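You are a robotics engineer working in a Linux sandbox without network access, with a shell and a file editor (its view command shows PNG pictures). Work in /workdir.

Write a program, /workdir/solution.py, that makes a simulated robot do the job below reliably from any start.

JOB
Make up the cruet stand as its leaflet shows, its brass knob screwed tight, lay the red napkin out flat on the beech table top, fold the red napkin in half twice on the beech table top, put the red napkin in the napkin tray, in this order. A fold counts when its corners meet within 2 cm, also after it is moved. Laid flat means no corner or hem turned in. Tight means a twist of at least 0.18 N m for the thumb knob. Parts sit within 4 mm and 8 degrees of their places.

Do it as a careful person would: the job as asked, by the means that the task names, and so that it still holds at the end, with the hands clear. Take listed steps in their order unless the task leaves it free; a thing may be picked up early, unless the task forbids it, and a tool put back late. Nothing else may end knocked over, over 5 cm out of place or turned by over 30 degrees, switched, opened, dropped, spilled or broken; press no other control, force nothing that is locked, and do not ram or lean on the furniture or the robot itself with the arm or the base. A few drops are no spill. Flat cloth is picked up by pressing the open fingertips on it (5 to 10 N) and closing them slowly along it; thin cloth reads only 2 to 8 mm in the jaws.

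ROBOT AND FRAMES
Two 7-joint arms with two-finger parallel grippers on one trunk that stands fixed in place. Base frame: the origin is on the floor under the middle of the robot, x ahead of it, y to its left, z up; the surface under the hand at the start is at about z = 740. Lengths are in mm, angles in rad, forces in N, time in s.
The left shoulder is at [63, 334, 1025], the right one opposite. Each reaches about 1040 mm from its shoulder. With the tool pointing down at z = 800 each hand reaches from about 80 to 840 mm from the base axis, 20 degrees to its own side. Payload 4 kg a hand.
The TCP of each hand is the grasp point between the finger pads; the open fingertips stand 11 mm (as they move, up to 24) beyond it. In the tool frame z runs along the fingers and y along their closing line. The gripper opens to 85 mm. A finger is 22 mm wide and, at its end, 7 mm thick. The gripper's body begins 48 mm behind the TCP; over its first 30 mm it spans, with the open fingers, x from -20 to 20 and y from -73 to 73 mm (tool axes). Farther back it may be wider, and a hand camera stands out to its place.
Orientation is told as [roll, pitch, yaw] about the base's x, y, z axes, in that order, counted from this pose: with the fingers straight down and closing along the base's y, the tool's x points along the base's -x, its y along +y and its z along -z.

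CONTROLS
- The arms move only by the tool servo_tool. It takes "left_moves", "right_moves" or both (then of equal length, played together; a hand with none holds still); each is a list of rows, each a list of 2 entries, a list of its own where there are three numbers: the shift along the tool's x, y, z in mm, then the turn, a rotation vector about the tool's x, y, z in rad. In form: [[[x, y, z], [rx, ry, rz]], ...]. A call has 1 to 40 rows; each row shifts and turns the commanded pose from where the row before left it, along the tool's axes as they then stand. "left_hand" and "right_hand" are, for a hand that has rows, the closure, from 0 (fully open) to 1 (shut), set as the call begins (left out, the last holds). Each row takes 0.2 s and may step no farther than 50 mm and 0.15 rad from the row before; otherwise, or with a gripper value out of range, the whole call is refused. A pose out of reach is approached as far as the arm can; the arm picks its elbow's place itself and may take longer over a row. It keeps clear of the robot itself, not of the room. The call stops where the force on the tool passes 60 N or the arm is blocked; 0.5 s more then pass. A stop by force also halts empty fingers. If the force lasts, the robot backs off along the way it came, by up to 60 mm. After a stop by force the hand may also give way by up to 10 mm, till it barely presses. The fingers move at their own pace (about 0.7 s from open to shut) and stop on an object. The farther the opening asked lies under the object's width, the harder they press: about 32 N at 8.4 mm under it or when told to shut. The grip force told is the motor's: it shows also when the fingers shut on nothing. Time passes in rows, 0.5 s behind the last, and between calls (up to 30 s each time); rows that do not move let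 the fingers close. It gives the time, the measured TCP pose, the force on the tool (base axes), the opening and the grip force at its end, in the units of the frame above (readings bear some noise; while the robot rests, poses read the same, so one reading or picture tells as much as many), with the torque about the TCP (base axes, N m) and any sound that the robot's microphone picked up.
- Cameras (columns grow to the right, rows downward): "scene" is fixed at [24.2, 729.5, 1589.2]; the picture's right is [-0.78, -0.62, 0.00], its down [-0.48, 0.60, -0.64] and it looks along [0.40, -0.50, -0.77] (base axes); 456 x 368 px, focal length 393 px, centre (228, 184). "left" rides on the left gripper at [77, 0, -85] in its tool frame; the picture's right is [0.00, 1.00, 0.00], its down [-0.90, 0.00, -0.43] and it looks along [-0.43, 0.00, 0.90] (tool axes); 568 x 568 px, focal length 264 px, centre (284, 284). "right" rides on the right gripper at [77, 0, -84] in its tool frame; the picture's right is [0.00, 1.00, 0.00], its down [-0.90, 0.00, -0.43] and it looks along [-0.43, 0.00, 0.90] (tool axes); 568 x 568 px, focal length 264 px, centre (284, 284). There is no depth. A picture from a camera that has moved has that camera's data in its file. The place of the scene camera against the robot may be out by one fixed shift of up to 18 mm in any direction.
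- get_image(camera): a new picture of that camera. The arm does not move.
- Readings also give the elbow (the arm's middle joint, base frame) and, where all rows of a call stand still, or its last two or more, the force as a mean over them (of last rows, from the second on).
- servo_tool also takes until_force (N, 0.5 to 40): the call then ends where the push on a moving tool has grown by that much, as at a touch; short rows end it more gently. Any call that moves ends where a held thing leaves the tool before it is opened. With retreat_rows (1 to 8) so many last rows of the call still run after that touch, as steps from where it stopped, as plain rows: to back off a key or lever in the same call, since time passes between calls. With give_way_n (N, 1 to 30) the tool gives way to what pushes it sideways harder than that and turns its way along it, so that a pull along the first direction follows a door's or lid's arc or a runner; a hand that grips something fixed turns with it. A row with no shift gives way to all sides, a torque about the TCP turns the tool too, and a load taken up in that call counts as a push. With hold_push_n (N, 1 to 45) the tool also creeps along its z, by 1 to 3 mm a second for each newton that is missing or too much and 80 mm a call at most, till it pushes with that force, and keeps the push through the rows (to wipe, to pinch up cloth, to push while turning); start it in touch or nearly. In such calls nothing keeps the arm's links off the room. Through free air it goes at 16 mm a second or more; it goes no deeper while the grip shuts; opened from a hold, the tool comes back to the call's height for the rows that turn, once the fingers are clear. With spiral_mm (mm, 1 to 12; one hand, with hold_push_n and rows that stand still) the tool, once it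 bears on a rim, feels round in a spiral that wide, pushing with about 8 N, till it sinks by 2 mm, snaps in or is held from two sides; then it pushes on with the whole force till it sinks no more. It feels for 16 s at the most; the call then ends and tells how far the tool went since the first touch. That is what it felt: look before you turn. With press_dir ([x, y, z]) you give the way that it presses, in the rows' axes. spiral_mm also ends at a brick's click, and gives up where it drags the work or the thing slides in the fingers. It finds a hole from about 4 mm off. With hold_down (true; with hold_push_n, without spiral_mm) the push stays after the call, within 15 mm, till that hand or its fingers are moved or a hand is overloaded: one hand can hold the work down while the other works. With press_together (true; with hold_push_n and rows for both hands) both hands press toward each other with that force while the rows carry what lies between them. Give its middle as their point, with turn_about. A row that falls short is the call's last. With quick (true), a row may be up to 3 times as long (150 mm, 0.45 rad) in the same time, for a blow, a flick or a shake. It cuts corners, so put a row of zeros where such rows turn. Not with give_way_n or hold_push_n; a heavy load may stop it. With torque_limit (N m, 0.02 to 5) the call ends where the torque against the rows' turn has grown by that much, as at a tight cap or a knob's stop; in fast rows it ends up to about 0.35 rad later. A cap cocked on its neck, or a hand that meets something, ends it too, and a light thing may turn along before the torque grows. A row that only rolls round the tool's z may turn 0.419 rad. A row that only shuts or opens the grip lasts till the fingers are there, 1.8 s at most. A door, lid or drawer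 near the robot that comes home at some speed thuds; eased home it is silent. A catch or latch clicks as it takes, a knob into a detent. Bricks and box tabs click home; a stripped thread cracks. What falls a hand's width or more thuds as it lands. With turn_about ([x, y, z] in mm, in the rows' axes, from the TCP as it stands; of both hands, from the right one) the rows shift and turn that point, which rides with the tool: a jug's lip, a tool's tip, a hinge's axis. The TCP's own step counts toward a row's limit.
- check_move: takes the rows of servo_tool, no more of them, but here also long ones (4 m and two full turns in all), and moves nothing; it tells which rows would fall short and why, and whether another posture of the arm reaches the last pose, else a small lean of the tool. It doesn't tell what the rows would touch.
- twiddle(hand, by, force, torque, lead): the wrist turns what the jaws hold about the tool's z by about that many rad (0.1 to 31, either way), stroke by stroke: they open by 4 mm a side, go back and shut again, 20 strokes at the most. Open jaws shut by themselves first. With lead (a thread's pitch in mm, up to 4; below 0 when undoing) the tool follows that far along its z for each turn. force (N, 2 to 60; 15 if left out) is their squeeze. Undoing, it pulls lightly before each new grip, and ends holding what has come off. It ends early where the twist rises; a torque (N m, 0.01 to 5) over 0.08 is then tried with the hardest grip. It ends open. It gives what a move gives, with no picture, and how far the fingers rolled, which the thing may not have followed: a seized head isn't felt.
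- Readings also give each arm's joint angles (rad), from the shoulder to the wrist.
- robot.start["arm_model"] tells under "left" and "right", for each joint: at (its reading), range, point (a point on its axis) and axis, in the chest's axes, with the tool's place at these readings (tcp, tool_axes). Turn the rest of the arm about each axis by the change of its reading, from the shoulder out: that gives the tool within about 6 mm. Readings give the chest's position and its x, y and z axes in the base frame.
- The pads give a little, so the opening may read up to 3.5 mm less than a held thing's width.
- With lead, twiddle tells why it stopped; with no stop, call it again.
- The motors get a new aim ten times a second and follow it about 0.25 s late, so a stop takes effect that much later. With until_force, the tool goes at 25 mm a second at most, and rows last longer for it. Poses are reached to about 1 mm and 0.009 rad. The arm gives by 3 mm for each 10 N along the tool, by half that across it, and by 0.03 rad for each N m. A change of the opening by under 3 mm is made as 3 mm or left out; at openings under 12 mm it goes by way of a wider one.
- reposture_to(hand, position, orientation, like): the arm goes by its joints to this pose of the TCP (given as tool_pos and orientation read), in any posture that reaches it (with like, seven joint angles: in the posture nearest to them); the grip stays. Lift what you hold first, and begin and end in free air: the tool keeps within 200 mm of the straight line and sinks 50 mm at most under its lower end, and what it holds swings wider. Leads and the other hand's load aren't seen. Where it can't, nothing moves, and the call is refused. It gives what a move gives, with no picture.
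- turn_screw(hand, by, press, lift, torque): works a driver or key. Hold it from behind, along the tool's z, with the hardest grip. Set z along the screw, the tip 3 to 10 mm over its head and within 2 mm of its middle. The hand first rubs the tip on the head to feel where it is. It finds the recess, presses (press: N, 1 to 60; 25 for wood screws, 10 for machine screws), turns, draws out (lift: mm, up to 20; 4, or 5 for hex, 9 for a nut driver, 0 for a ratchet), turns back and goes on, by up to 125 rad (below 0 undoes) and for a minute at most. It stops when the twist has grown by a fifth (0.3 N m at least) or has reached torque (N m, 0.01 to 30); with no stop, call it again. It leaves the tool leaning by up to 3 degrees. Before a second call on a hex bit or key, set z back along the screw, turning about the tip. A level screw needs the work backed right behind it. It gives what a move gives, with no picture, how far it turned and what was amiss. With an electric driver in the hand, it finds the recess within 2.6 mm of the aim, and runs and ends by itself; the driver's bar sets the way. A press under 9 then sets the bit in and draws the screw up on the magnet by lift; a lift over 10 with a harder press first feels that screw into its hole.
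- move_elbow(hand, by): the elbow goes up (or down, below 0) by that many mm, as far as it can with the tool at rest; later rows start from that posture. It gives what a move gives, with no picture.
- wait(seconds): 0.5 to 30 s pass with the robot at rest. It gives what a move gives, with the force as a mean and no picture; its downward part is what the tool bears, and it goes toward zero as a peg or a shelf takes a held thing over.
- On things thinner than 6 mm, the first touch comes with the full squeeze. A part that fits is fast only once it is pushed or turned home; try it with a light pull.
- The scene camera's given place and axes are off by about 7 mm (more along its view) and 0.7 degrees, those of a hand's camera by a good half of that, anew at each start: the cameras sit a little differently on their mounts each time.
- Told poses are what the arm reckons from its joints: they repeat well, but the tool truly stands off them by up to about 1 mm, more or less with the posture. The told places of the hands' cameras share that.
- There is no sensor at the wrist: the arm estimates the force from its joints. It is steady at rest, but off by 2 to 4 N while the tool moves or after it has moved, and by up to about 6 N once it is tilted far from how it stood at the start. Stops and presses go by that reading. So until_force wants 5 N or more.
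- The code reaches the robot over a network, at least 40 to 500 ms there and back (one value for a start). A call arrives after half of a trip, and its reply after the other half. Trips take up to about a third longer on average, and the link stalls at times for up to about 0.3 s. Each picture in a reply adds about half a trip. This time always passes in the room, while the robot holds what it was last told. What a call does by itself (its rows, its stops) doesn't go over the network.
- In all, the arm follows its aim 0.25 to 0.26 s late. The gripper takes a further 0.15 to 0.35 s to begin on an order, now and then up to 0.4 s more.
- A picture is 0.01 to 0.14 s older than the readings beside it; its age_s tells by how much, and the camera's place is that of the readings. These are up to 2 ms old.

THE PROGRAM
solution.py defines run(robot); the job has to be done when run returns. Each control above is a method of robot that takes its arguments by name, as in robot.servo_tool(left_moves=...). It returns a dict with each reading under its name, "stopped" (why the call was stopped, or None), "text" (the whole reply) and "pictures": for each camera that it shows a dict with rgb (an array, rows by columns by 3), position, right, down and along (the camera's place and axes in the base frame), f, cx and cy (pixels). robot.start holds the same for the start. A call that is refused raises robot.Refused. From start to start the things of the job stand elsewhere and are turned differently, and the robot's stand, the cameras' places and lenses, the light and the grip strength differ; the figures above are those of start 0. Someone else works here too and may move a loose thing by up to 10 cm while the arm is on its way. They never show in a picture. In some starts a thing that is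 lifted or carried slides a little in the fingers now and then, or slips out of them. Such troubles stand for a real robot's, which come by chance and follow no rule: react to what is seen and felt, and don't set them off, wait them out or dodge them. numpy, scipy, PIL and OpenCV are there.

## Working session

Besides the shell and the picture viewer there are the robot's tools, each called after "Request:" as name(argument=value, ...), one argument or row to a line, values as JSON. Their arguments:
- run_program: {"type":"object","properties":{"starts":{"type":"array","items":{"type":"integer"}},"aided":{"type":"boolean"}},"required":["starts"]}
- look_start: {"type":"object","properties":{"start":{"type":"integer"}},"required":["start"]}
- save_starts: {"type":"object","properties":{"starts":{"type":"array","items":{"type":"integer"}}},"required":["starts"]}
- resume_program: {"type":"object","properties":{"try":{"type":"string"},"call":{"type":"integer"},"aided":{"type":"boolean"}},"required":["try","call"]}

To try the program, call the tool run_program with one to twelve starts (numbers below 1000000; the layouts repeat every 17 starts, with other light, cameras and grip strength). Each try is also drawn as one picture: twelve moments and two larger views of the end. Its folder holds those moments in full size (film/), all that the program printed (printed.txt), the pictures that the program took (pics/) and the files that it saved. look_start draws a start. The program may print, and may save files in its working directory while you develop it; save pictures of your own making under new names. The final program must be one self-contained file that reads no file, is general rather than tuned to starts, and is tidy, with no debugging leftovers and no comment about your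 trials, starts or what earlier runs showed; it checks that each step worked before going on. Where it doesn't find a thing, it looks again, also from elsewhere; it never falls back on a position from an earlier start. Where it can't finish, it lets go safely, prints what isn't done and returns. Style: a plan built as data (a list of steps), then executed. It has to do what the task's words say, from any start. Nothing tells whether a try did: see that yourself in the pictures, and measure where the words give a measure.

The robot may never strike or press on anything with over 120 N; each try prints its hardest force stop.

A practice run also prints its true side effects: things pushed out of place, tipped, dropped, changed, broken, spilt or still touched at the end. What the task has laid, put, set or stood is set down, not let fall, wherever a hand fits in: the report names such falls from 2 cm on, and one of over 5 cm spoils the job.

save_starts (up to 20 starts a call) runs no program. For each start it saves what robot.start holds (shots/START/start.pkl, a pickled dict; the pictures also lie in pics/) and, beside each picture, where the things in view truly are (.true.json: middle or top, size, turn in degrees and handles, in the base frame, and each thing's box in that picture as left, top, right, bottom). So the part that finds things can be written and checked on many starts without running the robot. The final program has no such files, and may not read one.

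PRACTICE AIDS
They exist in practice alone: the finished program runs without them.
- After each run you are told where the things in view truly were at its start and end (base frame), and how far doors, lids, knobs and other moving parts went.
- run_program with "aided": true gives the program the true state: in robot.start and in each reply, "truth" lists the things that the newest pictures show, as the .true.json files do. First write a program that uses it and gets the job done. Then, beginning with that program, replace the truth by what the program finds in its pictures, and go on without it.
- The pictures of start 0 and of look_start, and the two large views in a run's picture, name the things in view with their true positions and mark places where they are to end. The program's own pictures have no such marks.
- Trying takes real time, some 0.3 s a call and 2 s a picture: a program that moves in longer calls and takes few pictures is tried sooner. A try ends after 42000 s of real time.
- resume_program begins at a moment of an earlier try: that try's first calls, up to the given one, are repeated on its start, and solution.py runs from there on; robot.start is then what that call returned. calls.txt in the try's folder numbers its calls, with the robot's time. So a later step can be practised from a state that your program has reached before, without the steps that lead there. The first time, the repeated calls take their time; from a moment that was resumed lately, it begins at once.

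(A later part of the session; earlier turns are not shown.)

Request:
run_program(
  starts=[250,251,252,253,254,255,256,257,258,259],
)

```text
start 250: the program ran to its end; ended at 1374 s after 670 calls; force stops 0; side effects: none; picture: runs/189_start250/film.png
truly, at the start (base frame, mm): cruet stand middle [590.0, 251.0, 803.0], turned -155.0 degrees; handle post middle [467.0, 420.0, 796.0], turned -74.0 degrees; salt shaker middle [394.0, 246.0, 778.0], turned 158.0 degrees; pepper shaker middle [336.0, 480.0, 778.0], turned 87.0 degrees; sesame oil cruet middle [319.0, 317.0, 784.0], turned 26.0 degrees; rice vinegar cruet middle [383.0, 64.0, 784.0], turned -24.0 degrees; thumb knob middle [335.0, 191.0, 751.0], turned 137.0 degrees; red napkin middle [719.0, -308.0, 770.0], its own corners [[713.0, -179.0, 759.0], [615.0, -338.0, 756.0], [746.0, -439.0, 757.0], [819.0, -275.0, 757.0]], 32% lying open; beech table top top [598.0, 0.0, 740.0], turned -90.0 degrees; napkin tray top [408.0, -320.0, 745.0], turned -90.0 degrees; peg board middle [438.0, 412.0, 755.0], turned -74.0 degrees; napkin tray middle [408.0, -320.0, 754.0], turned -90.0 degrees; leaflet middle [816.0, 255.0, 873.0], turned -95.0 degrees; linen basket middle [718.0, -309.0, 758.0], turned -115.0 degrees
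truly, at the end (base frame, mm): cruet stand middle [610.0, 388.0, 803.0], turned -165.0 degrees; handle post middle [610.0, 388.0, 810.0], turned -94.0 degrees; salt shaker middle [637.0, 436.0, 790.0], turned 36.0 degrees; pepper shaker middle [562.0, 416.0, 790.0], turned 49.0 degrees; sesame oil cruet middle [658.0, 361.0, 796.0], turned 159.0 degrees; rice vinegar cruet middle [583.0, 340.0, 796.0], turned 35.0 degrees; thumb knob middle [610.0, 388.0, 865.0], turned 73.0 degrees; red napkin middle [407.0, -318.0, 750.0], its own corners [[330.0, -392.0, 762.0], [336.0, -391.0, 756.0], [333.0, -396.0, 757.0], [325.0, -390.0, 746.0]], 27% lying open; beech table top top [598.0, 0.0, 740.0], turned -90.0 degrees; napkin tray top [408.0, -320.0, 745.0], turned -90.0 degrees; peg board middle [438.0, 412.0, 755.0], turned -74.0 degrees; napkin tray middle [408.0, -320.0, 754.0], turned -90.0 degrees; splash collar middle [373.0, -615.0, 753.0], turned -90.0 degrees; linen basket middle [706.0, -321.0, 758.0], turned -122.0 degrees; leaflet middle [816.0, 255.0, 873.0], turned -95.0 degrees
Trouble with 'lay the napkin out flat': the fingers do not get hold of the napkin
All steps are done.

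start 251: the program crashed; ended at 1848 s after 972 calls; force stops 0; side effects: tt napkin is still touched; picture: runs/189_start251/film.png
truly, at the start (base frame, mm): cruet stand middle [671.0, 417.0, 803.0], turned 101.0 degrees; handle post middle [466.0, 494.0, 796.0], turned -102.0 degrees; salt shaker middle [585.0, 541.0, 778.0], turned -48.0 degrees; pepper shaker middle [565.0, 174.0, 778.0], turned 53.0 degrees; sesame oil cruet middle [415.0, 179.0, 784.0], turned 151.0 degrees; rice vinegar cruet middle [404.0, 423.0, 784.0], turned 0.0 degrees; thumb knob middle [404.0, 589.0, 751.0], turned 107.0 degrees; red napkin middle [766.0, -114.0, 770.0], its own corners [[735.0, 12.0, 759.0], [669.0, -163.0, 756.0], [816.0, -238.0, 757.0], [857.0, -63.0, 757.0]], 32% lying open; beech table top top [698.0, 100.0, 740.0], turned -90.0 degrees; napkin tray top [508.0, -220.0, 745.0], turned -90.0 degrees; napkin tray middle [508.0, -220.0, 754.0], turned -90.0 degrees; peg board middle [436.0, 500.0, 755.0], turned -102.0 degrees; linen basket middle [764.0, -115.0, 758.0], turned -104.0 degrees
truly, at the end (base frame, mm): cruet stand middle [591.0, 495.0, 803.0], turned 97.0 degrees; handle post middle [592.0, 495.0, 810.0], turned -69.0 degrees; salt shaker middle [635.0, 461.0, 790.0], turned 139.0 degrees; pepper shaker middle [625.0, 539.0, 790.0], turned -73.0 degrees; sesame oil cruet middle [557.0, 452.0, 796.0], turned -157.0 degrees; rice vinegar cruet middle [548.0, 530.0, 796.0], turned -30.0 degrees; thumb knob middle [591.0, 495.0, 865.0], turned 94.0 degrees; red napkin middle [525.0, 220.0, 742.0], its own corners [[671.0, 50.0, 741.0], [692.0, 361.0, 741.0], [377.0, 358.0, 740.0], [376.0, 76.0, 741.0]], 94% lying open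; beech table top top [698.0, 100.0, 740.0], turned -90.0 degrees; napkin tray top [508.0, -220.0, 745.0], turned -90.0 degrees; peg board middle [437.0, 500.0, 755.0], turned -102.0 degrees; napkin tray middle [508.0, -220.0, 754.0], turned -90.0 degrees
Trouble with 'find the cruet stand and its parts': the colours of the wells cannot be made out
Trouble with 'check the first fold': the corners of the napkin do not meet
TIME CAP in lay the napkin out flat
Traceback (most recent call last):
  File "solution.py", line 2616, in run
    execute(make_plan(cruet, Napkin(place, cruet)), place.body)
    ~~~~~~~^^^^^^^^^^^^^^^^^^^^^^^^^^^^^^^^^^^^^^^^^^^^^^^^^^^^
  File "solution.py", line 2602, in execute
    if carry_out(step):
       ~~~~~~~~~^^^^^^
  File "solution.py", line 2641, in carry_out
    worked = _carry_out(step)
  File "solution.py", line 2587, in carry_out
    step.action()
    ~~~~~~~~~~~^^
  File "solution.py", line 2317, in lay_flat
    self.take(cloth, points, 36 if spread < 0.6 and (layered or hems or self.stalls) else 48)
    ~~~~~~~~~^^^^^^^^^^^^^^^^^^^^^^^^^^^^^^^^^^^^^^^^^^^^^^^^^^^^^^^^^^^^^^^^^^^^^^^^^^^^^^^^
  File "solution.py", line 2240, in take
    hands.pinch(cloth, points, line, {h: hands.reaching(h, points[h], facing(line), 48)[1] for h in HANDS}, opening)
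    ~~~~~~~~~~~^^^^^^^^^^^^^^^^^^^^^^^^^^^^^^^^^^^^^^^^^^^^^^^^^^^^^^^^^^^^^^^^^^^^^^^^^^^^^^^^^^^^^^^^^^^^^^^^^^^^^
  File "solution.py", line 1938, in pinch
    self.squeeze(poses)
    ~~~~~~~~~~~~^^^^^^^
  File "solution.py", line 1927, in squeeze
    body.play({hand: [body.aim[hand]] for hand in light}, openings, **options)
    ~~~~~~~~~^^^^^^^^^^^^^^^^^^^^^^^^^^^^^^^^^^^^^^^^^^^^^^^^^^^^^^^^^^^^^^^^^
  File "solution.py", line 187, in play
    reply = self.call("servo_tool", **moves, **options)
  File "solution.py", line 2632, in _capped
    raise RuntimeError("practice time cap")
RuntimeError: practice time cap

start 252: the program crashed; ended at 2062 s after 912 calls; force stops 0; side effects: tt napkin is still touched; picture: runs/189_start252/film.png
truly, at the start (base frame, mm): cruet stand middle [667.0, 110.0, 803.0], turned -113.0 degrees; handle post middle [538.0, 392.0, 796.0], turned -74.0 degrees; salt shaker middle [517.0, 266.0, 778.0], turned 53.0 degrees; pepper shaker middle [479.0, 38.0, 778.0], turned 44.0 degrees; sesame oil cruet middle [444.0, 277.0, 784.0], turned -143.0 degrees; rice vinegar cruet middle [600.0, 284.0, 784.0], turned 17.0 degrees; thumb knob middle [612.0, 341.0, 751.0], turned -60.0 degrees; red napkin middle [799.0, -371.0, 770.0], its own corners [[808.0, -242.0, 759.0], [691.0, -388.0, 756.0], [808.0, -504.0, 757.0], [901.0, -351.0, 757.0]], 32% lying open; beech table top top [698.0, -50.0, 740.0], turned -90.0 degrees; napkin tray top [508.0, -370.0, 745.0], turned -90.0 degrees; napkin tray middle [508.0, -370.0, 754.0], turned -90.0 degrees; peg board middle [509.0, 383.0, 755.0], turned -74.0 degrees; linen basket middle [797.0, -372.0, 758.0], turned -122.0 degrees
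truly, at the end (base frame, mm): cruet stand middle [671.0, 344.0, 803.0], turned -115.0 degrees; handle post middle [671.0, 343.0, 810.0], turned -39.0 degrees; salt shaker middle [651.0, 396.0, 790.0], turned -26.0 degrees; pepper shaker middle [619.0, 326.0, 790.0], turned 66.0 degrees; sesame oil cruet middle [723.0, 363.0, 796.0], turned 58.0 degrees; rice vinegar cruet middle [689.0, 292.0, 796.0], turned 120.0 degrees; thumb knob middle [671.0, 344.0, 865.0], turned 35.0 degrees; red napkin middle [548.0, 44.0, 756.0], its own corners [[397.0, 195.0, 741.0], [422.0, -115.0, 741.0], [579.0, -75.0, 788.0], [595.0, 160.0, 766.0]], 68% lying open; beech table top top [698.0, -50.0, 740.0], turned -90.0 degrees; napkin tray top [508.0, -370.0, 745.0], turned -90.0 degrees; peg board middle [509.0, 383.0, 755.0], turned -74.0 degrees; napkin tray middle [508.0, -370.0, 754.0], turned -90.0 degrees; leaflet middle [922.0, 174.0, 873.0], turned -92.0 degrees; linen basket middle [798.0, -370.0, 758.0], turned -123.0 degrees
Trouble with 'fold the napkin in half': the fingers did not take the corners cleanly
Trouble with 'check the first fold': the corners of the napkin do not meet
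Trouble with 'fold the napkin in half': the fingers did not take the corners cleanly
TIME CAP in lay the napkin out flat
Traceback (most recent call last):
  File "solution.py", line 2616, in run
    execute(make_plan(cruet, Napkin(place, cruet)), place.body)
    ~~~~~~~^^^^^^^^^^^^^^^^^^^^^^^^^^^^^^^^^^^^^^^^^^^^^^^^^^^^
  File "solution.py", line 2602, in execute
    if carry_out(step):
       ~~~~~~~~~^^^^^^
  File "solution.py", line 2641, in carry_out
    worked = _carry_out(step)
  File "solution.py", line 2587, in carry_out
    step.action()
    ~~~~~~~~~~~^^
  File "solution.py", line 2319, in lay_flat
    self.draw_down(self.hang(points, 380), AHEAD if stubborn else way)
    ~~~~~~~~~~~~~~^^^^^^^^^^^^^^^^^^^^^^^^^^^^^^^^^^^^^^^^^^^^^^^^^^^^
  File "solution.py", line 2276, in draw_down
    self.hands.set_down(lane.stops[-1][0], lane.way, lane.width, (-18, -17, -14, -4, 0))
    ~~~~~~~~~~~~~~~~~~~^^^^^^^^^^^^^^^^^^^^^^^^^^^^^^^^^^^^^^^^^^^^^^^^^^^^^^^^^^^^^^^^^
  File "solution.py", line 1955, in set_down
    self.carry(middle + along * way, line, span + wider, height, 8)
    ~~~~~~~~~~^^^^^^^^^^^^^^^^^^^^^^^^^^^^^^^^^^^^^^^^^^^^^^^^^^^^^
  File "solution.py", line 1876, in carry
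    return self.lead(points, dict.fromkeys(HANDS, facing(line)), step, **options)
           ~~~~~~~~~^^^^^^^^^^^^^^^^^^^^^^^^^^^^^^^^^^^^^^^^^^^^^^^^^^^^^^^^^^^^^
  File "solution.py", line 1852, in lead
    touched = self.body.move(poses, step, **options)
  File "solution.py", line 238, in move
    return self.play({h: glide(self.aim[h], g, count, spins[h]) for h, g in goals.items()}, **options)
           ~~~~~~~~~^^^^^^^^^^^^^^^^^^^^^^^^^^^^^^^^^^^^^^^^^^^^^^^^^^^^^^^^^^^^^^^^^^^^^^^^^^^^^^^^^^
  File "solution.py", line 187, in play
    reply = self.call("servo_tool", **moves, **options)
  File "solution.py", line 2632, in _capped
    raise RuntimeError("practice time cap")
RuntimeError: practice time cap

start 253: the program crashed; ended at 1801 s after 881 calls; force stops 0; side effects: tt napkin is still touched; picture: runs/189_start253/film.png
truly, at the start (base frame, mm): cruet stand middle [669.0, 289.0, 803.0], turned 38.0 degrees; handle post middle [435.0, 493.0, 796.0], turned -93.0 degrees; salt shaker middle [427.0, 377.0, 778.0], turned -131.0 degrees; pepper shaker middle [499.0, 169.0, 778.0], turned 22.0 degrees; sesame oil cruet middle [603.0, 469.0, 784.0], turned -74.0 degrees; rice vinegar cruet middle [436.0, 311.0, 784.0], turned -118.0 degrees; thumb knob middle [355.0, 541.0, 751.0], turned 91.0 degrees; red napkin middle [724.0, -161.0, 770.0], its own corners [[630.0, -71.0, 759.0], [669.0, -254.0, 756.0], [833.0, -237.0, 757.0], [773.0, -68.0, 757.0]], 31% lying open; beech table top top [648.0, 50.0, 740.0], turned -90.0 degrees; napkin tray top [458.0, -270.0, 745.0], turned -90.0 degrees; napkin tray middle [458.0, -270.0, 754.0], turned -90.0 degrees; peg board middle [405.0, 495.0, 755.0], turned -94.0 degrees; linen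 basket middle [723.0, -162.0, 758.0], turned -72.0 degrees
truly, at the end (base frame, mm): cruet stand middle [671.0, 445.0, 803.0], turned 38.0 degrees; salt shaker middle [664.0, 389.0, 790.0], turned -45.0 degrees; sesame oil cruet middle [616.0, 451.0, 796.0], turned -87.0 degrees; rice vinegar cruet middle [679.0, 499.0, 796.0], turned 103.0 degrees; red napkin middle [459.0, 157.0, 971.0], its own corners [[466.0, 15.0, 831.0], [484.0, 32.0, 1058.0], [500.0, 271.0, 1060.0], [506.0, 260.0, 840.0]], 20% lying open; beech table top top [648.0, 50.0, 740.0], turned -90.0 degrees; napkin tray top [458.0, -270.0, 745.0], turned -90.0 degrees; peg board middle [405.0, 495.0, 755.0], turned -94.0 degrees
Trouble with 'check the first fold': the corners of the napkin do not meet
Trouble with 'check the second fold': the corners of the napkin do not meet
TIME CAP in lay the napkin out flat
Traceback (most recent call last):
  File "solution.py", line 2616, in run
    execute(make_plan(cruet, Napkin(place, cruet)), place.body)
    ~~~~~~~^^^^^^^^^^^^^^^^^^^^^^^^^^^^^^^^^^^^^^^^^^^^^^^^^^^^
  File "solution.py", line 2602, in execute
    if carry_out(step):
       ~~~~~~~~~^^^^^^
  File "solution.py", line 2641, in carry_out
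    worked = _carry_out(step)
  File "solution.py", line 2587, in carry_out
    step.action()
    ~~~~~~~~~~~^^
  File "solution.py", line 2319, in lay_flat
    self.draw_down(self.hang(points, 380), AHEAD if stubborn else way)
                   ~~~~~~~~~^^^^^^^^^^^^^
  File "solution.py", line 2247, in hang
    return hands.tauten(self.spot, 335, widest)
           ~~~~~~~~~~~~^^^^^^^^^^^^^^^^^^^^^^^^
  File "solution.py", line 1885, in tauten
    touched = self.carry(middle, LEFTWARD, widest, height, 10, until_force=5)
  File "solution.py", line 1876, in carry
    return self.lead(points, dict.fromkeys(HANDS, facing(line)), step, **options)
           ~~~~~~~~~^^^^^^^^^^^^^^^^^^^^^^^^^^^^^^^^^^^^^^^^^^^^^^^^^^^^^^^^^^^^^
  File "solution.py", line 1852, in lead
    touched = self.body.move(poses, step, **options)
  File "solution.py", line 238, in move
    return self.play({h: glide(self.aim[h], g, count, spins[h]) for h, g in goals.items()}, **options)
           ~~~~~~~~~^^^^^^^^^^^^^^^^^^^^^^^^^^^^^^^^^^^^^^^^^^^^^^^^^^^^^^^^^^^^^^^^^^^^^^^^^^^^^^^^^^
  File "solution.py", line 187, in play
    reply = self.call("servo_tool", **moves, **options)
  File "solution.py", line 2632, in _capped
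    raise RuntimeError("practice time cap")
RuntimeError: practice time cap

start 254: the program ran to its end; ended at 1890 s after 889 calls; force stops 0; side effects: none; picture: runs/189_start254/film.png
truly, at the start (base frame, mm): cruet stand middle [702.0, 248.0, 803.0], turned -81.0 degrees; handle post middle [561.0, 331.0, 796.0], turned -88.0 degrees; salt shaker middle [431.0, 136.0, 778.0], turned -94.0 degrees; pepper shaker middle [549.0, 237.0, 778.0], turned -71.0 degrees; sesame oil cruet middle [449.0, 38.0, 784.0], turned 39.0 degrees; rice vinegar cruet middle [577.0, 98.0, 784.0], turned 77.0 degrees; thumb knob middle [634.0, 85.0, 751.0], turned -90.0 degrees; red napkin middle [793.0, -384.0, 770.0], its own corners [[738.0, -266.0, 759.0], [707.0, -451.0, 756.0], [866.0, -495.0, 757.0], [872.0, -316.0, 757.0]], 31% lying open; beech table top top [748.0, -100.0, 740.0], turned -90.0 degrees; napkin tray top [558.0, -420.0, 745.0], turned -90.0 degrees; napkin tray middle [558.0, -420.0, 754.0], turned -90.0 degrees; linen basket middle [791.0, -385.0, 758.0], turned -93.0 degrees; peg board middle [531.0, 330.0, 755.0], turned -88.0 degrees; splash collar middle [523.0, -715.0, 753.0], turned -90.0 degrees
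truly, at the end (base frame, mm): cruet stand middle [702.0, 295.0, 803.0], turned -81.0 degrees; handle post middle [702.0, 294.0, 810.0], turned -97.0 degrees; salt shaker middle [657.0, 328.0, 790.0], turned -155.0 degrees; pepper shaker middle [669.0, 250.0, 790.0], turned -26.0 degrees; sesame oil cruet middle [734.0, 339.0, 796.0], turned -88.0 degrees; rice vinegar cruet middle [746.0, 261.0, 796.0], turned -140.0 degrees; thumb knob middle [702.0, 295.0, 865.0], turned 111.0 degrees; red napkin middle [555.0, -421.0, 750.0], its own corners [[477.0, -493.0, 752.0], [470.0, -479.0, 746.0], [471.0, -487.0, 746.0], [476.0, -490.0, 746.0]], 26% lying open; beech table top top [748.0, -100.0, 740.0], turned -90.0 degrees; napkin tray top [558.0, -420.0, 745.0], turned -90.0 degrees; napkin tray middle [558.0, -420.0, 754.0], turned -90.0 degrees; peg board middle [531.0, 330.0, 755.0], turned -88.0 degrees
Trouble with 'check the second fold': the corners of the napkin do not meet
All steps are done.

start 255: the program crashed; ended at 1917 s after 990 calls; force stops 0; side effects: tt napkin is still touched; picture: runs/189_start255/film.png
truly, at the start (base frame, mm): cruet stand middle [625.0, 358.0, 803.0], turned -108.0 degrees; handle post middle [487.0, 543.0, 796.0], turned -90.0 degrees; salt shaker middle [344.0, 370.0, 778.0], turned -42.0 degrees; pepper shaker middle [376.0, 288.0, 778.0], turned 62.0 degrees; sesame oil cruet middle [481.0, 378.0, 784.0], turned -110.0 degrees; rice vinegar cruet middle [376.0, 443.0, 784.0], turned -11.0 degrees; thumb knob middle [441.0, 585.0, 751.0], turned -153.0 degrees; red napkin middle [765.0, -213.0, 770.0], its own corners [[749.0, -84.0, 759.0], [663.0, -251.0, 756.0], [801.0, -341.0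, 757.0], [862.0, -172.0, 757.0]], 32% lying open; beech table top top [648.0, 100.0, 740.0], turned -90.0 degrees; napkin tray top [458.0, -220.0, 745.0], turned -90.0 degrees; napkin tray middle [458.0, -220.0, 754.0], turned -90.0 degrees; peg board middle [457.0, 543.0, 755.0], turned -90.0 degrees; leaflet middle [848.0, 332.0, 873.0], turned -89.0 degrees
truly, at the end (base frame, mm): cruet stand middle [621.0, 495.0, 803.0], turned -112.0 degrees; handle post middle [621.0, 495.0, 810.0], turned -124.0 degrees; salt shaker middle [599.0, 546.0, 790.0], turned -103.0 degrees; pepper shaker middle [571.0, 474.0, 790.0], turned 83.0 degrees; sesame oil cruet middle [670.0, 516.0, 796.0], turned 94.0 degrees; rice vinegar cruet middle [642.0, 445.0, 796.0], turned 112.0 degrees; thumb knob middle [621.0, 495.0, 865.0], turned -176.0 degrees; red napkin middle [706.0, 130.0, 908.0], its own corners [[717.0, 296.0, 753.0], [720.0, -13.0, 750.0], [669.0, -11.0, 1013.0], [679.0, 250.0, 1014.0]], 15% lying open; beech table top top [648.0, 100.0, 740.0], turned -90.0 degrees; napkin tray top [459.0, -226.0, 745.0], turned -89.0 degrees; leaflet middle [848.0, 332.0, 873.0], turned -89.0 degrees; linen basket middle [764.0, -214.0, 758.0], turned -111.0 degrees; napkin tray middle [459.0, -226.0, 754.0], turned -89.0 degrees
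Trouble with 'fold the napkin in half again': the napkin is not in the right hand
Trouble with 'check the first fold': the corners of the napkin do not meet
Trouble with 'check the first fold': the corners of the napkin do not meet
TIME CAP in lay the napkin out flat
Traceback (most recent call last):
  File "solution.py", line 2616, in run
    execute(make_plan(cruet, Napkin(place, cruet)), place.body)
    ~~~~~~~^^^^^^^^^^^^^^^^^^^^^^^^^^^^^^^^^^^^^^^^^^^^^^^^^^^^
  File "solution.py", line 2602, in execute
    if carry_out(step):
       ~~~~~~~~~^^^^^^
  File "solution.py", line 2641, in carry_out
    worked = _carry_out(step)
  File "solution.py", line 2587, in carry_out
    step.action()
    ~~~~~~~~~~~^^
  File "solution.py", line 2319, in lay_flat
    self.draw_down(self.hang(points, 380), AHEAD if stubborn else way)
    ~~~~~~~~~~~~~~^^^^^^^^^^^^^^^^^^^^^^^^^^^^^^^^^^^^^^^^^^^^^^^^^^^^
  File "solution.py", line 2275, in draw_down
    self.hands.carry(middle, LEFTWARD, lane.width, height)
    ~~~~~~~~~~~~~~~~^^^^^^^^^^^^^^^^^^^^^^^^^^^^^^^^^^^^^^
  File "solution.py", line 1876, in carry
    return self.lead(points, dict.fromkeys(HANDS, facing(line)), step, **options)
           ~~~~~~~~~^^^^^^^^^^^^^^^^^^^^^^^^^^^^^^^^^^^^^^^^^^^^^^^^^^^^^^^^^^^^^
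  File "solution.py", line 1852, in lead
    touched = self.body.move(poses, step, **options)
  File "solution.py", line 238, in move
    return self.play({h: glide(self.aim[h], g, count, spins[h]) for h, g in goals.items()}, **options)
           ~~~~~~~~~^^^^^^^^^^^^^^^^^^^^^^^^^^^^^^^^^^^^^^^^^^^^^^^^^^^^^^^^^^^^^^^^^^^^^^^^^^^^^^^^^^
  File "solution.py", line 187, in play
    reply = self.call("servo_tool", **moves, **options)
  File "solution.py", line 2632, in _capped
    raise RuntimeError("practice time cap")
RuntimeError: practice time cap

start 256: the program crashed; ended at 2038 s after 976 calls; force stops 1, the hardest at 62 N; side effects: none; picture: runs/189_start256/film.png
truly, at the start (base frame, mm): cruet stand middle [659.0, 187.0, 803.0], turned -142.0 degrees; handle post middle [492.0, 449.0, 796.0], turned -94.0 degrees; salt shaker middle [414.0, 209.0, 778.0], turned 176.0 degrees; pepper shaker middle [530.0, 344.0, 778.0], turned -1.0 degrees; sesame oil cruet middle [402.0, 363.0, 784.0], turned -102.0 degrees; rice vinegar cruet middle [408.0, 119.0, 784.0], turned 19.0 degrees; thumb knob middle [589.0, 456.0, 751.0], turned 152.0 degrees; red napkin middle [741.0, -240.0, 770.0], its own corners [[677.0, -126.0, 759.0], [661.0, -313.0, 756.0], [822.0, -345.0, 757.0], [815.0, -165.0, 757.0]], 33% lying open; napkin tray top [508.0, -270.0, 745.0], turned -90.0 degrees; napkin tray middle [508.0, -270.0, 754.0], turned -90.0 degrees; linen basket middle [740.0, -241.0, 758.0], turned -89.0 degrees; peg board middle [462.0, 451.0, 755.0], turned -94.0 degrees
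truly, at the end (base frame, mm): cruet stand middle [663.0, 440.0, 803.0], turned -143.0 degrees; handle post middle [662.0, 439.0, 810.0], turned -106.0 degrees; salt shaker middle [669.0, 495.0, 790.0], turned 71.0 degrees; pepper shaker middle [607.0, 447.0, 790.0], turned -9.0 degrees; sesame oil cruet middle [717.0, 432.0, 796.0], turned 77.0 degrees; rice vinegar cruet middle [654.0, 385.0, 796.0], turned 101.0 degrees; thumb knob middle [663.0, 440.0, 865.0], turned 112.0 degrees; red napkin middle [503.0, -262.0, 752.0], its own corners [[425.0, -345.0, 747.0], [423.0, -318.0, 751.0], [425.0, -335.0, 755.0], [426.0, -332.0, 753.0]], 25% lying open; beech table top top [698.0, 50.0, 740.0], turned -90.0 degrees; napkin tray top [508.0, -270.0, 745.0], turned -90.0 degrees; peg board middle [462.0, 451.0, 755.0], turned -94.0 degrees; leaflet middle [898.0, 199.0, 873.0], turned -91.0 degrees
kin in the tray': the corners of the napkin do not meet
TIME CAP in lay the napkin out flat
Traceback (most recent call last):
  File "solution.py", line 2616, in run
    execute(make_plan(cruet, Napkin(place, cruet)), place.body)
    ~~~~~~~^^^^^^^^^^^^^^^^^^^^^^^^^^^^^^^^^^^^^^^^^^^^^^^^^^^^
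  File "solution.py", line 2602, in execute
    if carry_out(step):
       ~~~~~~~~~^^^^^^
  File "solution.py", line 2641, in carry_out
    worked = _carry_out(step)
  File "solution.py", line 2587, in carry_out
    step.action()
    ~~~~~~~~~~~^^
  File "solution.py", line 2301, in lay_flat
    before, cloth = self.cloth, self.look()
                                ~~~~~~~~~^^
  File "solution.py", line 2115, in look
    views.append(self.place.view_from("right", at(self.spot + aside, 1060), down(0, 0.2 * (aside[0] > 0))))
                 ~~~~~~~~~~~~~~~~~~~~^^^^^^^^^^^^^^^^^^^^^^^^^^^^^^^^^^^^^^^^^^^^^^^^^^^^^^^^^^^^^^^^^^^^^
  File "solution.py", line 935, in view_from
    self.travel(hand, position, axes, opening=FULL_OPENING)
    ~~~~~~~~~~~^^^^^^^^^^^^^^^^^^^^^^^^^^^^^^^^^^^^^^^^^^^^
  File "solution.py", line 910, in travel
    self.cross(hand, position, axes, level, opening, then)
    ~~~~~~~~~~^^^^^^^^^^^^^^^^^^^^^^^^^^^^^^^^^^^^^^^^^^^^
  File "solution.py", line 931, in cross
    body.go(hand, point, body.leaning(hand, point, wanted, 0.985), unwind=crossing,
    ~~~~~~~^^^^^^^^^^^^^^^^^^^^^^^^^^^^^^^^^^^^^^^^^^^^^^^^^^^^^^^^^^^^^^^^^^^^^^^^
  File "solution.py", line 242, in go
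    return self.move({hand: (position, axes)}, opening=opening, **options)
           ~~~~~~~~~^^^^^^^^^^^^^^^^^^^^^^^^^^^^^^^^^^^^^^^^^^^^^^^^^^^^^^
  File "solution.py", line 238, in move
    return self.play({h: glide(self.aim[h], g, count, spins[h]) for h, g in goals.items()}, **options)
           ~~~~~~~~~^^^^^^^^^^^^^^^^^^^^^^^^^^^^^^^^^^^^^^^^^^^^^^^^^^^^^^^^^^^^^^^^^^^^^^^^^^^^^^^^^^
  File "solution.py", line 187, in play
    reply = self.call("servo_tool", **moves, **options)
  File "solution.py", line 2632, in _capped
    raise RuntimeError("practice time cap")
RuntimeError: practice time cap

start 257: the program ran to its end; ended at 1598 s after 695 calls; force stops 0; side effects: none; picture: runs/189_start257/film.png
truly, at the start (base frame, mm): cruet stand middle [568.0, 281.0, 803.0], turned -31.0 degrees; handle post middle [463.0, 506.0, 796.0], turned -82.0 degrees; salt shaker middle [351.0, 174.0, 778.0], turned -4.0 degrees; pepper shaker middle [368.0, 572.0, 778.0], turned -167.0 degrees; sesame oil cruet middle [409.0, 251.0, 784.0], turned 179.0 degrees; rice vinegar cruet middle [576.0, 489.0, 784.0], turned 133.0 degrees; thumb knob middle [425.0, 579.0, 751.0], turned -160.0 degrees; red napkin middle [774.0, -150.0, 770.0], its own corners [[703.0, -42.0, 759.0], [700.0, -229.0, 756.0], [863.0, -250.0, 757.0], [843.0, -71.0, 757.0]], 32% lying open; beech table top top [648.0, 100.0, 740.0], turned -90.0 degrees; napkin tray top [458.0, -220.0, 745.0], turned -90.0 degrees; napkin tray middle [458.0, -220.0, 754.0], turned -90.0 degrees; linen basket middle [773.0, -151.0, 758.0], turned -85.0 degrees; peg board middle [433.0, 502.0, 755.0], turned -82.0 degrees; leaflet middle [861.0, 324.0, 873.0], turned -87.0 degrees
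truly, at the end (base frame, mm): cruet stand middle [598.0, 495.0, 803.0], turned -34.0 degrees; handle post middle [598.0, 496.0, 810.0], turned -86.0 degrees; salt shaker middle [544.0, 485.0, 790.0], turned 4.0 degrees; pepper shaker middle [609.0, 441.0, 790.0], turned -71.0 degrees; sesame oil cruet middle [587.0, 551.0, 796.0], turned 89.0 degrees; rice vinegar cruet middle [652.0, 506.0, 796.0], turned -39.0 degrees; thumb knob middle [598.0, 495.0, 865.0], turned -176.0 degrees; red napkin middle [462.0, -219.0, 752.0], its own corners [[387.0, -294.0, 750.0], [386.0, -296.0, 749.0], [383.0, -295.0, 750.0], [393.0, -298.0, 750.0]], 25% lying open; beech table top top [648.0, 100.0, 740.0], turned -90.0 degrees; napkin tray top [458.0, -220.0, 745.0], turned -90.0 degrees; peg board middle [433.0, 502.0, 755.0], turned -82.0 degrees; splash collar middle [423.0, -515.0, 753.0], turned -90.0 degrees; napkin tray middle [458.0, -220.0, 754.0], turned -90.0 degrees; enamel pot middle [598.0, -635.0, 781.0], turned -90.0 degrees; pot ring middle [413.0, -680.0, 747.0], turned -90.0 degrees
Trouble with 'start the knob on the thread': the thumb knob is not between the fingers
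Trouble with 'check the first fold': the napkin does not lie folded
All steps are done.

start 258: the program crashed; ended at 2008 s after 791 calls; force stops 0; side effects: none; picture: runs/189_start258/film.png
truly, at the start (base frame, mm): cruet stand middle [580.0, 233.0, 803.0], turned 65.0 degrees; handle post middle [446.0, 401.0, 796.0], turned -91.0 degrees; salt shaker middle [618.0, 411.0, 778.0], turned 162.0 degrees; pepper shaker middle [351.0, 205.0, 778.0], turned 147.0 degrees; sesame oil cruet middle [357.0, 575.0, 784.0], turned 18.0 degrees; rice vinegar cruet middle [540.0, 532.0, 784.0], turned 27.0 degrees; thumb knob middle [414.0, 284.0, 751.0], turned 123.0 degrees; red napkin middle [733.0, -199.0, 770.0], its own corners [[739.0, -69.0, 759.0], [627.0, -219.0, 756.0], [747.0, -331.0, 757.0], [835.0, -174.0, 757.0]], 32% lying open; beech table top top [598.0, 100.0, 740.0], turned -90.0 degrees; napkin tray top [408.0, -220.0, 745.0], turned -90.0 degrees; peg board middle [416.0, 402.0, 755.0], turned -91.0 degrees; napkin tray middle [408.0, -220.0, 754.0], turned -90.0 degrees; linen basket middle [732.0, -199.0, 758.0], turned -121.0 degrees; leaflet middle [807.0, 312.0, 873.0], turned -86.0 degrees
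truly, at the end (base frame, mm): cruet stand middle [581.0, 490.0, 803.0], turned 56.0 degrees; handle post middle [581.0, 490.0, 810.0], turned -106.0 degrees; salt shaker middle [591.0, 436.0, 790.0], turned -93.0 degrees; pepper shaker middle [635.0, 500.0, 790.0], turned -41.0 degrees; sesame oil cruet middle [526.0, 478.0, 796.0], turned 62.0 degrees; rice vinegar cruet middle [571.0, 545.0, 796.0], turned -56.0 degrees; thumb knob middle [581.0, 490.0, 865.0], turned 106.0 degrees; red napkin middle [488.0, 108.0, 742.0], its own corners [[332.0, -62.0, 745.0], [324.0, 250.0, 745.0], [640.0, 266.0, 744.0], [625.0, -31.0, 748.0]], 97% lying open; beech table top top [598.0, 100.0, 740.0], turned -90.0 degrees; napkin tray top [408.0, -220.0, 745.0], turned -90.0 degrees; linen basket middle [734.0, -195.0, 758.0], turned -121.0 degrees; leaflet middle [807.0, 312.0, 873.0], turned -86.0 degrees; peg board middle [416.0, 402.0, 755.0], turned -91.0 degrees; napkin tray middle [408.0, -220.0, 754.0], turned -90.0 degrees
he held thing left the tool; the commanded pose is now the measured one
Trouble with 'check the first fold': the corners of the napkin do not meet
Trouble with 'lay the napkin out flat': the napkin is not in the left hand
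TIME CAP in lay the napkin out flat
Traceback (most recent call last):
  File "solution.py", line 2616, in run
    execute(make_plan(cruet, Napkin(place, cruet)), place.body)
    ~~~~~~~^^^^^^^^^^^^^^^^^^^^^^^^^^^^^^^^^^^^^^^^^^^^^^^^^^^^
  File "solution.py", line 2602, in execute
    if carry_out(step):
       ~~~~~~~~~^^^^^^
  File "solution.py", line 2641, in carry_out
    worked = _carry_out(step)
  File "solution.py", line 2587, in carry_out
    step.action()
    ~~~~~~~~~~~^^
  File "solution.py", line 2301, in lay_flat
    before, cloth = self.cloth, self.look()
                                ~~~~~~~~~^^
  File "solution.py", line 2105, in look
    self.place.park("left")
    ~~~~~~~~~~~~~~~^^^^^^^^
  File "solution.py", line 956, in park
    self.travel(hand, *PARKED[hand], opening=FULL_OPENING)
    ~~~~~~~~~~~^^^^^^^^^^^^^^^^^^^^^^^^^^^^^^^^^^^^^^^^^^^
  File "solution.py", line 910, in travel
    self.cross(hand, position, axes, level, opening, then)
    ~~~~~~~~~~^^^^^^^^^^^^^^^^^^^^^^^^^^^^^^^^^^^^^^^^^^^^
  File "solution.py", line 931, in cross
    body.go(hand, point, body.leaning(hand, point, wanted, 0.985), unwind=crossing,
    ~~~~~~~^^^^^^^^^^^^^^^^^^^^^^^^^^^^^^^^^^^^^^^^^^^^^^^^^^^^^^^^^^^^^^^^^^^^^^^^
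  File "solution.py", line 242, in go
    return self.move({hand: (position, axes)}, opening=opening, **options)
           ~~~~~~~~~^^^^^^^^^^^^^^^^^^^^^^^^^^^^^^^^^^^^^^^^^^^^^^^^^^^^^^
  File "solution.py", line 238, in move
    return self.play({h: glide(self.aim[h], g, count, spins[h]) for h, g in goals.items()}, **options)
           ~~~~~~~~~^^^^^^^^^^^^^^^^^^^^^^^^^^^^^^^^^^^^^^^^^^^^^^^^^^^^^^^^^^^^^^^^^^^^^^^^^^^^^^^^^^
  File "solution.py", line 187, in play
    reply = self.call("servo_tool", **moves, **options)
  File "solution.py", line 2632, in _capped
    raise RuntimeError("practice time cap")
RuntimeError: practice time cap

start 259: the program ran to its end; ended at 1597 s after 774 calls; force stops 0; side effects: none; picture: runs/189_start259/film.png
truly, at the start (base frame, mm): cruet stand middle [565.0, 253.0, 803.0], turned -69.0 degrees; handle post middle [419.0, 491.0, 796.0], turned -93.0 degrees; salt shaker middle [400.0, 207.0, 778.0], turned 45.0 degrees; pepper shaker middle [279.0, 488.0, 778.0], turned 118.0 degrees; sesame oil cruet middle [468.0, 397.0, 784.0], turned -160.0 degrees; rice vinegar cruet middle [373.0, 306.0, 784.0], turned 91.0 degrees; thumb knob middle [346.0, 537.0, 756.0], turned 165.0 degrees; red napkin middle [661.0, -243.0, 770.0], its own corners [[610.0, -124.0, 759.0], [573.0, -307.0, 756.0], [730.0, -357.0, 757.0], [742.0, -178.0, 757.0]], 32% lying open; beech table top top [598.0, 50.0, 740.0], turned -90.0 degrees; napkin tray top [408.0, -270.0, 745.0], turned -90.0 degrees; napkin tray middle [408.0, -270.0, 754.0], turned -90.0 degrees; linen basket middle [659.0, -244.0, 758.0], turned -95.0 degrees; peg board middle [389.0, 492.0, 755.0], turned -93.0 degrees; leaflet middle [800.0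, 292.0, 873.0], turned -86.0 degrees
truly, at the end (base frame, mm): cruet stand middle [562.0, 445.0, 803.0], turned -70.0 degrees; handle post middle [561.0, 444.0, 810.0], turned -99.0 degrees; salt shaker middle [511.0, 467.0, 790.0], turned 37.0 degrees; pepper shaker middle [538.0, 394.0, 790.0], turned -160.0 degrees; sesame oil cruet middle [584.0, 495.0, 796.0], turned 85.0 degrees; rice vinegar cruet middle [612.0, 421.0, 796.0], turned -114.0 degrees; thumb knob middle [562.0, 445.0, 865.0], turned 145.0 degrees; red napkin middle [415.0, -273.0, 750.0], its own corners [[324.0, -332.0, 748.0], [338.0, -344.0, 748.0], [329.0, -339.0, 750.0], [336.0, -342.0, 752.0]], 27% lying open; beech table top top [598.0, 50.0, 740.0], turned -90.0 degrees; napkin tray top [408.0, -270.0, 745.0], turned -90.0 degrees; peg board middle [389.0, 492.0, 755.0], turned -93.0 degrees; napkin tray middle [408.0, -270.0, 754.0], turned -90.0 degrees; splash collar middle [373.0, -565.0, 753.0], turned -90.0 degrees; linen basket middle [657.0, -244.0, 758.0], turned -94.0 degrees; leaflet middle [800.0, 292.0, 873.0], turned -86.0 degrees; enamel pot middle [548.0, -685.0, 781.0], turned -90.0 degrees
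All steps are done.
```

```bash
cd /workdir; cp final_189.py solution.py; for s in 250 251 252 253 254 255 256 257 258 259; do d=$(ls -d runs/*_start$s | tail -1); echo "== $s $(tail -1 $d/calls.txt)"; cut -c1-170 $d/printed.txt | grep -v "^ \|Traceback"; grep "^  over" $d/log.txt | tr -d '.' | tr -s ' ' | tr '\n' ';' | cut -c1-520; echo; done
```

```text
== 250 670 1373.5 s servo_tool
Trouble with 'lay the napkin out flat': the fingers do not get hold of the napkin
All steps are done.
 over [130 -11 1] [-1 -1 -1] [ 2 -2 -1]; over [130 -6 -2] [-0 -0 -1] [ 0 -1 0]; over [129 1 -4] [-0 0 0] [ 1 -0 -0]; over [128 1 -3] [-0 -0 -0] [ 0 -1 1]; over [128 0 -9] [-0 0 0] [-0 -2 -1]; over [129 -8 -20] [-1 1 -0] [-0 -1 1];

== 251 972 1847.5 s servo_tool
Trouble with 'find the cruet stand and its parts': the colours of the wells cannot be made out
Trouble with 'check the first fold': the corners of the napkin do not meet
TIME CAP in lay the napkin out flat
RuntimeError: practice time cap

== 252 912 2061.9 s servo_tool
Trouble with 'fold the napkin in half': the fingers did not take the corners cleanly
Trouble with 'check the first fold': the corners of the napkin do not meet
Trouble with 'fold the napkin in half': the fingers did not take the corners cleanly
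TIME CAP in lay the napkin out flat
RuntimeError: practice time cap

== 253 881 1801.0 s servo_tool
Trouble with 'check the first fold': the corners of the napkin do not meet
Trouble with 'check the second fold': the corners of the napkin do not meet
TIME CAP in lay the napkin out flat
RuntimeError: practice time cap
 over [130 -7 -2] [ 0 -1 1] [-2 -3 -2]; over [131 1 0] [ 0 1 -0] [-0 -1 -3]; over [130 5 1] [-1 0 2] [ 0 -1 -4]; over [130 5 -1] [ 1 -0 -1] [-0 -2 -3]; over [132 7 -9] [ 1 1 -0] [-1 -1 -3]; over [133 5 -18] [3 0 0] [-4 -1 -4];

== 254 889 1889.7 s servo_tool
Trouble with 'check the second fold': the corners of the napkin do not meet
All steps are done.
 over [132 -8 -2] [-0 1 1] [ 2 -2 0]; over [131 1 0] [-0 1 2] [ 4 -1 -0]; over [127 -4 -1] [-0 0 1] [ 4 -1 -0]; over [124 -8 -1] [-1 0 1] [ 4 -1 1]; over [120 -16 -8] [-2 1 1] [ 1 -1 -1]; over [120 -21 -19] [-0 1 2] [ 4 -1 0]; over [122 -15 1] [1 1 1] [ 3 -2 -0]; over [122 -16 -1] [0 1 1] [ 4 -1 -1]; over [122 -15 -3] [-0 1 2] [ 3 -1 -1]; over [122 -12 -1] [0 1 1] [3 0 0]; over [122 -11 -8] [0 0 2] [ 2 0 -0]; over [124 -7 -19] [0 0 0] [2 1 0];

== 255 990 1916.8 s servo_tool
Trouble with 'fold the napkin in half again': the napkin is not in the right hand
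Trouble with 'check the first fold': the corners of the napkin do not meet
Trouble with 'check the first fold': the corners of the napkin do not meet
TIME CAP in lay the napkin out flat
RuntimeError: practice time cap
 over [130 -5 -1] [-0 -1 0] [ 1 -0 -2]; over [130 -5 -0] [-0 -1 0] [ 1 -0 -2]; over [74 -8 10] [0 2 2] [-0 -3 -3]; over [74 -8 11] [ 0 -0 0] [ 0 -2 -1]; over [198 -21 0] [-0 -1 -1] [ 1 0 -0]; over [ 237 -245 0] [ 1 -3 -0] [ 1 -0 -1];

== 256 976 2037.3 s get_image
Trouble with 'lay the napkin out flat': stopped in row 1 (right hand): the force on the tool passed its limit at 62 N (the readings are from after the stop); the commande
Trouble with 'fold the napkin in half': the fingers took too much or too little of the corners
Trouble with 'fold the napkin in half': the fingers took too much or too little of the corners
Trouble with 'check the napkin in the tray': the corners of the napkin do not meet
TIME CAP in lay the napkin out flat
RuntimeError: practice time cap
 over [123 -7 -0] [1 0 1] [-1 3 -0]; over [121 -15 -0] [2 0 0] [ 1 1 -0]; over [119 -16 -1] [ 2 -0 -1] [-0 1 -1]; over [117 -21 -3] [1 2 1] [-0 0 -1]; over [114 -25 -8] [ 3 -0 0] [ 0 -0 2]; over [114 -28 -21] [1 2 0] [ 0 -1 1];

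== 257 695 1597.9 s servo_tool
Trouble with 'start the knob on the thread': the thumb knob is not between the fingers
Trouble with 'check the first fold': the napkin does not lie folded
All steps are done.
 over [130 -9 1] [-0 0 -2] [-1 2 -1]; over [128 -5 1] [ 0 -0 -3] [-2 1 -1]; over [123 -9 -0] [-2 1 1] [-1 2 -1]; over [120 -14 0] [ 1 -0 -0] [-1 1 1]; over [116 -22 -8] [-0 -1 -1] [0 2 1]; over [116 -26 -18] [-2 -1 1] [-1 1 1];

== 258 791 2007.5 s servo_tool
Trouble with 'put the post over the rod': stopped in row 2 (left hand): the held thing left the tool; the commanded pose is now the measured one
Trouble with 'check the first fold': the corners of the napkin do not meet
Trouble with 'lay the napkin out flat': the napkin is not in the left hand
TIME CAP in lay the napkin out flat
RuntimeError: practice time cap

== 259 774 1596.9 s servo_tool
All steps are done.
 over [122 -24 -0] [-1 -2 -1] [ 1 3 -0]; over [122 -18 -1] [-1 -0 0] [1 2 1]; over [122 -12 -2] [-1 0 -0] [2 4 1]; over [122 -10 -1] [-1 -0 1] [ 1 2 -1]; over [124 -6 -8] [ 0 -0 0] [0 2 1]; over [127 -9 -20] [-1 -1 2] [-0 0 1];
```

```bash
cd /workdir; python3 - <<'E'
import numpy as np, re, cv2, glob
from scipy.spatial.distance import pdist
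s=open('solution.py').read(); t=open('runs/189_start250/solution.py').read()
print('tested file starts with final:',t.startswith(s),'| leftovers:',re.findall(r'_END|_capped|DEV|log\.txt|\bopen\(|pickle|truth',s)); g={}; exec(s,g); print(callable(g['run']))
C={250:[[330,-392,762],[336,-391,756],[333,-396,757],[325,-390,746]],254:[[477,-493,752],[470,-479,746],[471,-487,746],[476,-490,746]],257:[[387,-294,750],[386,-296,749],[383,-295,750],[393,-298,750]],259:[[324,-332,748],[338,-344,748],[329,-339,750],[336,-342,752]]}
print({k:round(pdist(v).max(),1) for k,v in C.items()})
ims=[cv2.imread(f'runs/189_start{k}/film.png') for k in C]; ims=[cv2.resize(i,(760,int(i.shape[0]*760/i.shape[1]))) for i in ims]; h=min(i.shape[0] for i in ims)
cv2.imwrite('v/a.png',np.vstack([np.hstack([i[:h] for i in ims[:2]]),np.hstack([i[:h] for i in ims[2:]])]))
E
tail -5 solution.py
```

```text
tested file starts with final: True | leftovers: []
True
{250: np.float64(16.9), 254: np.float64(16.8), 257: np.float64(10.4), 259: np.float64(18.4)}

def run(robot):
    place = Workplace(robot)
    cruet = Cruet(place)
    execute(make_plan(cruet, Napkin(place, cruet)), place.body)
```

View /workdir/v/a.png

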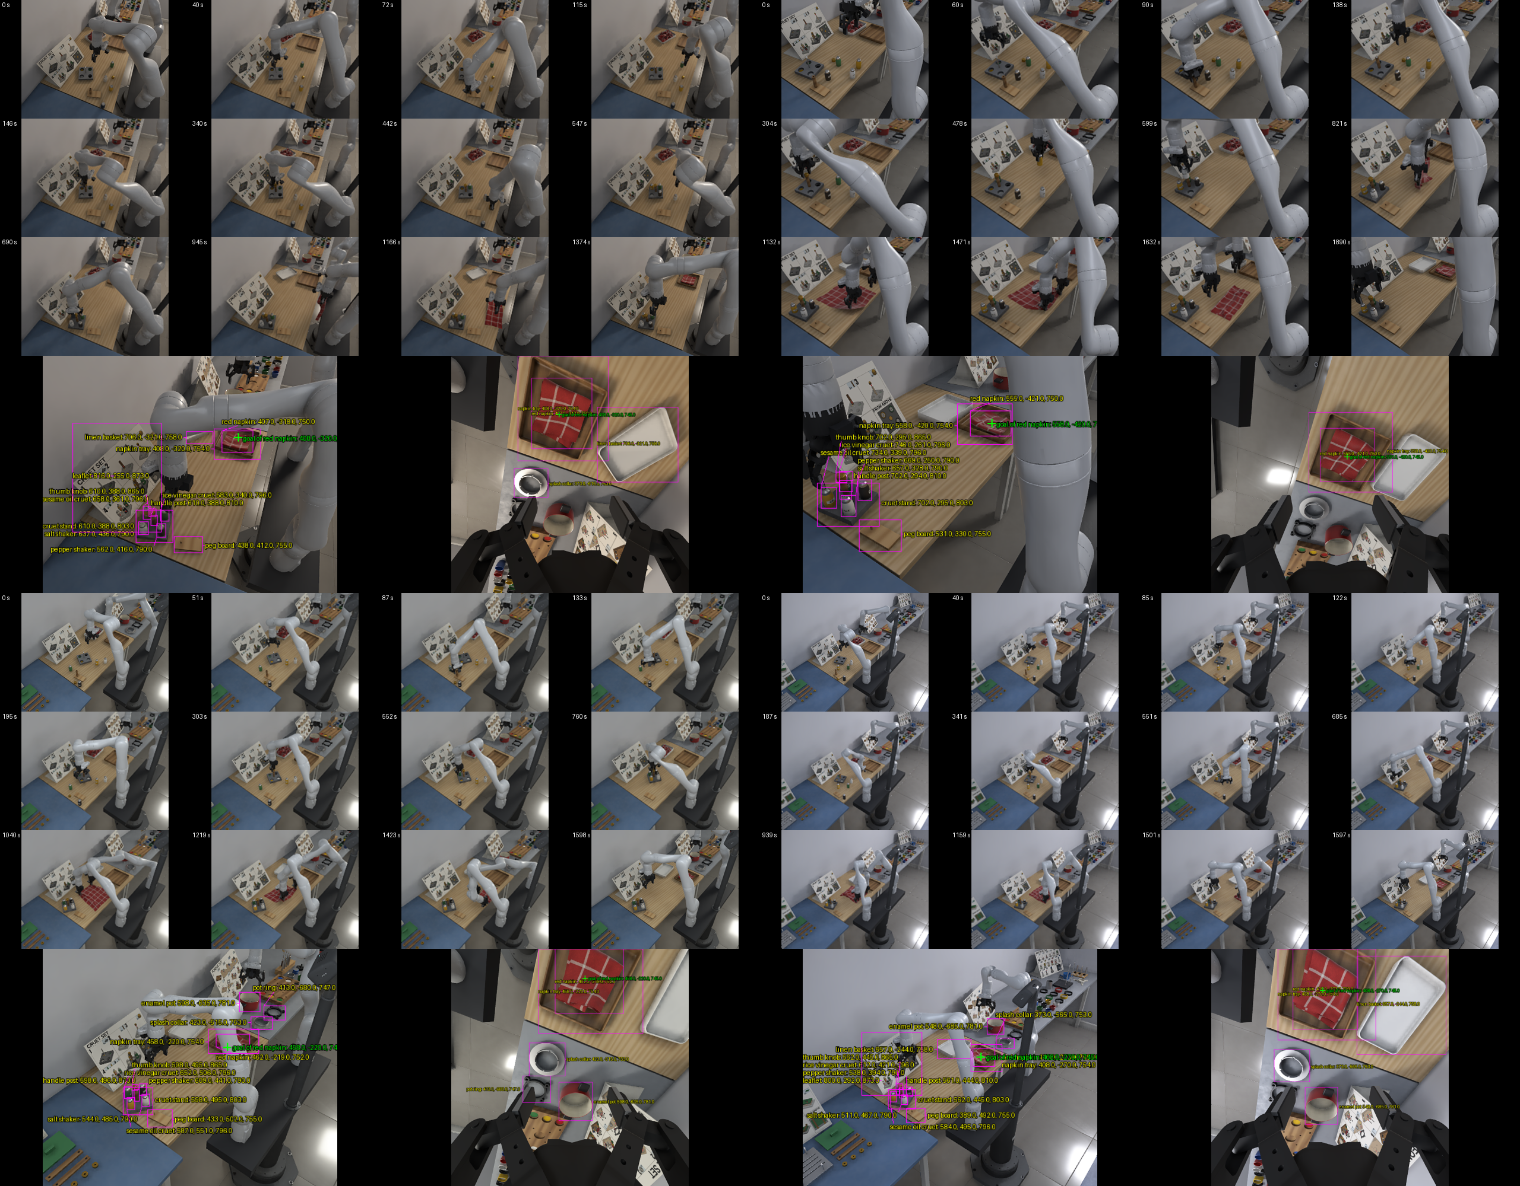

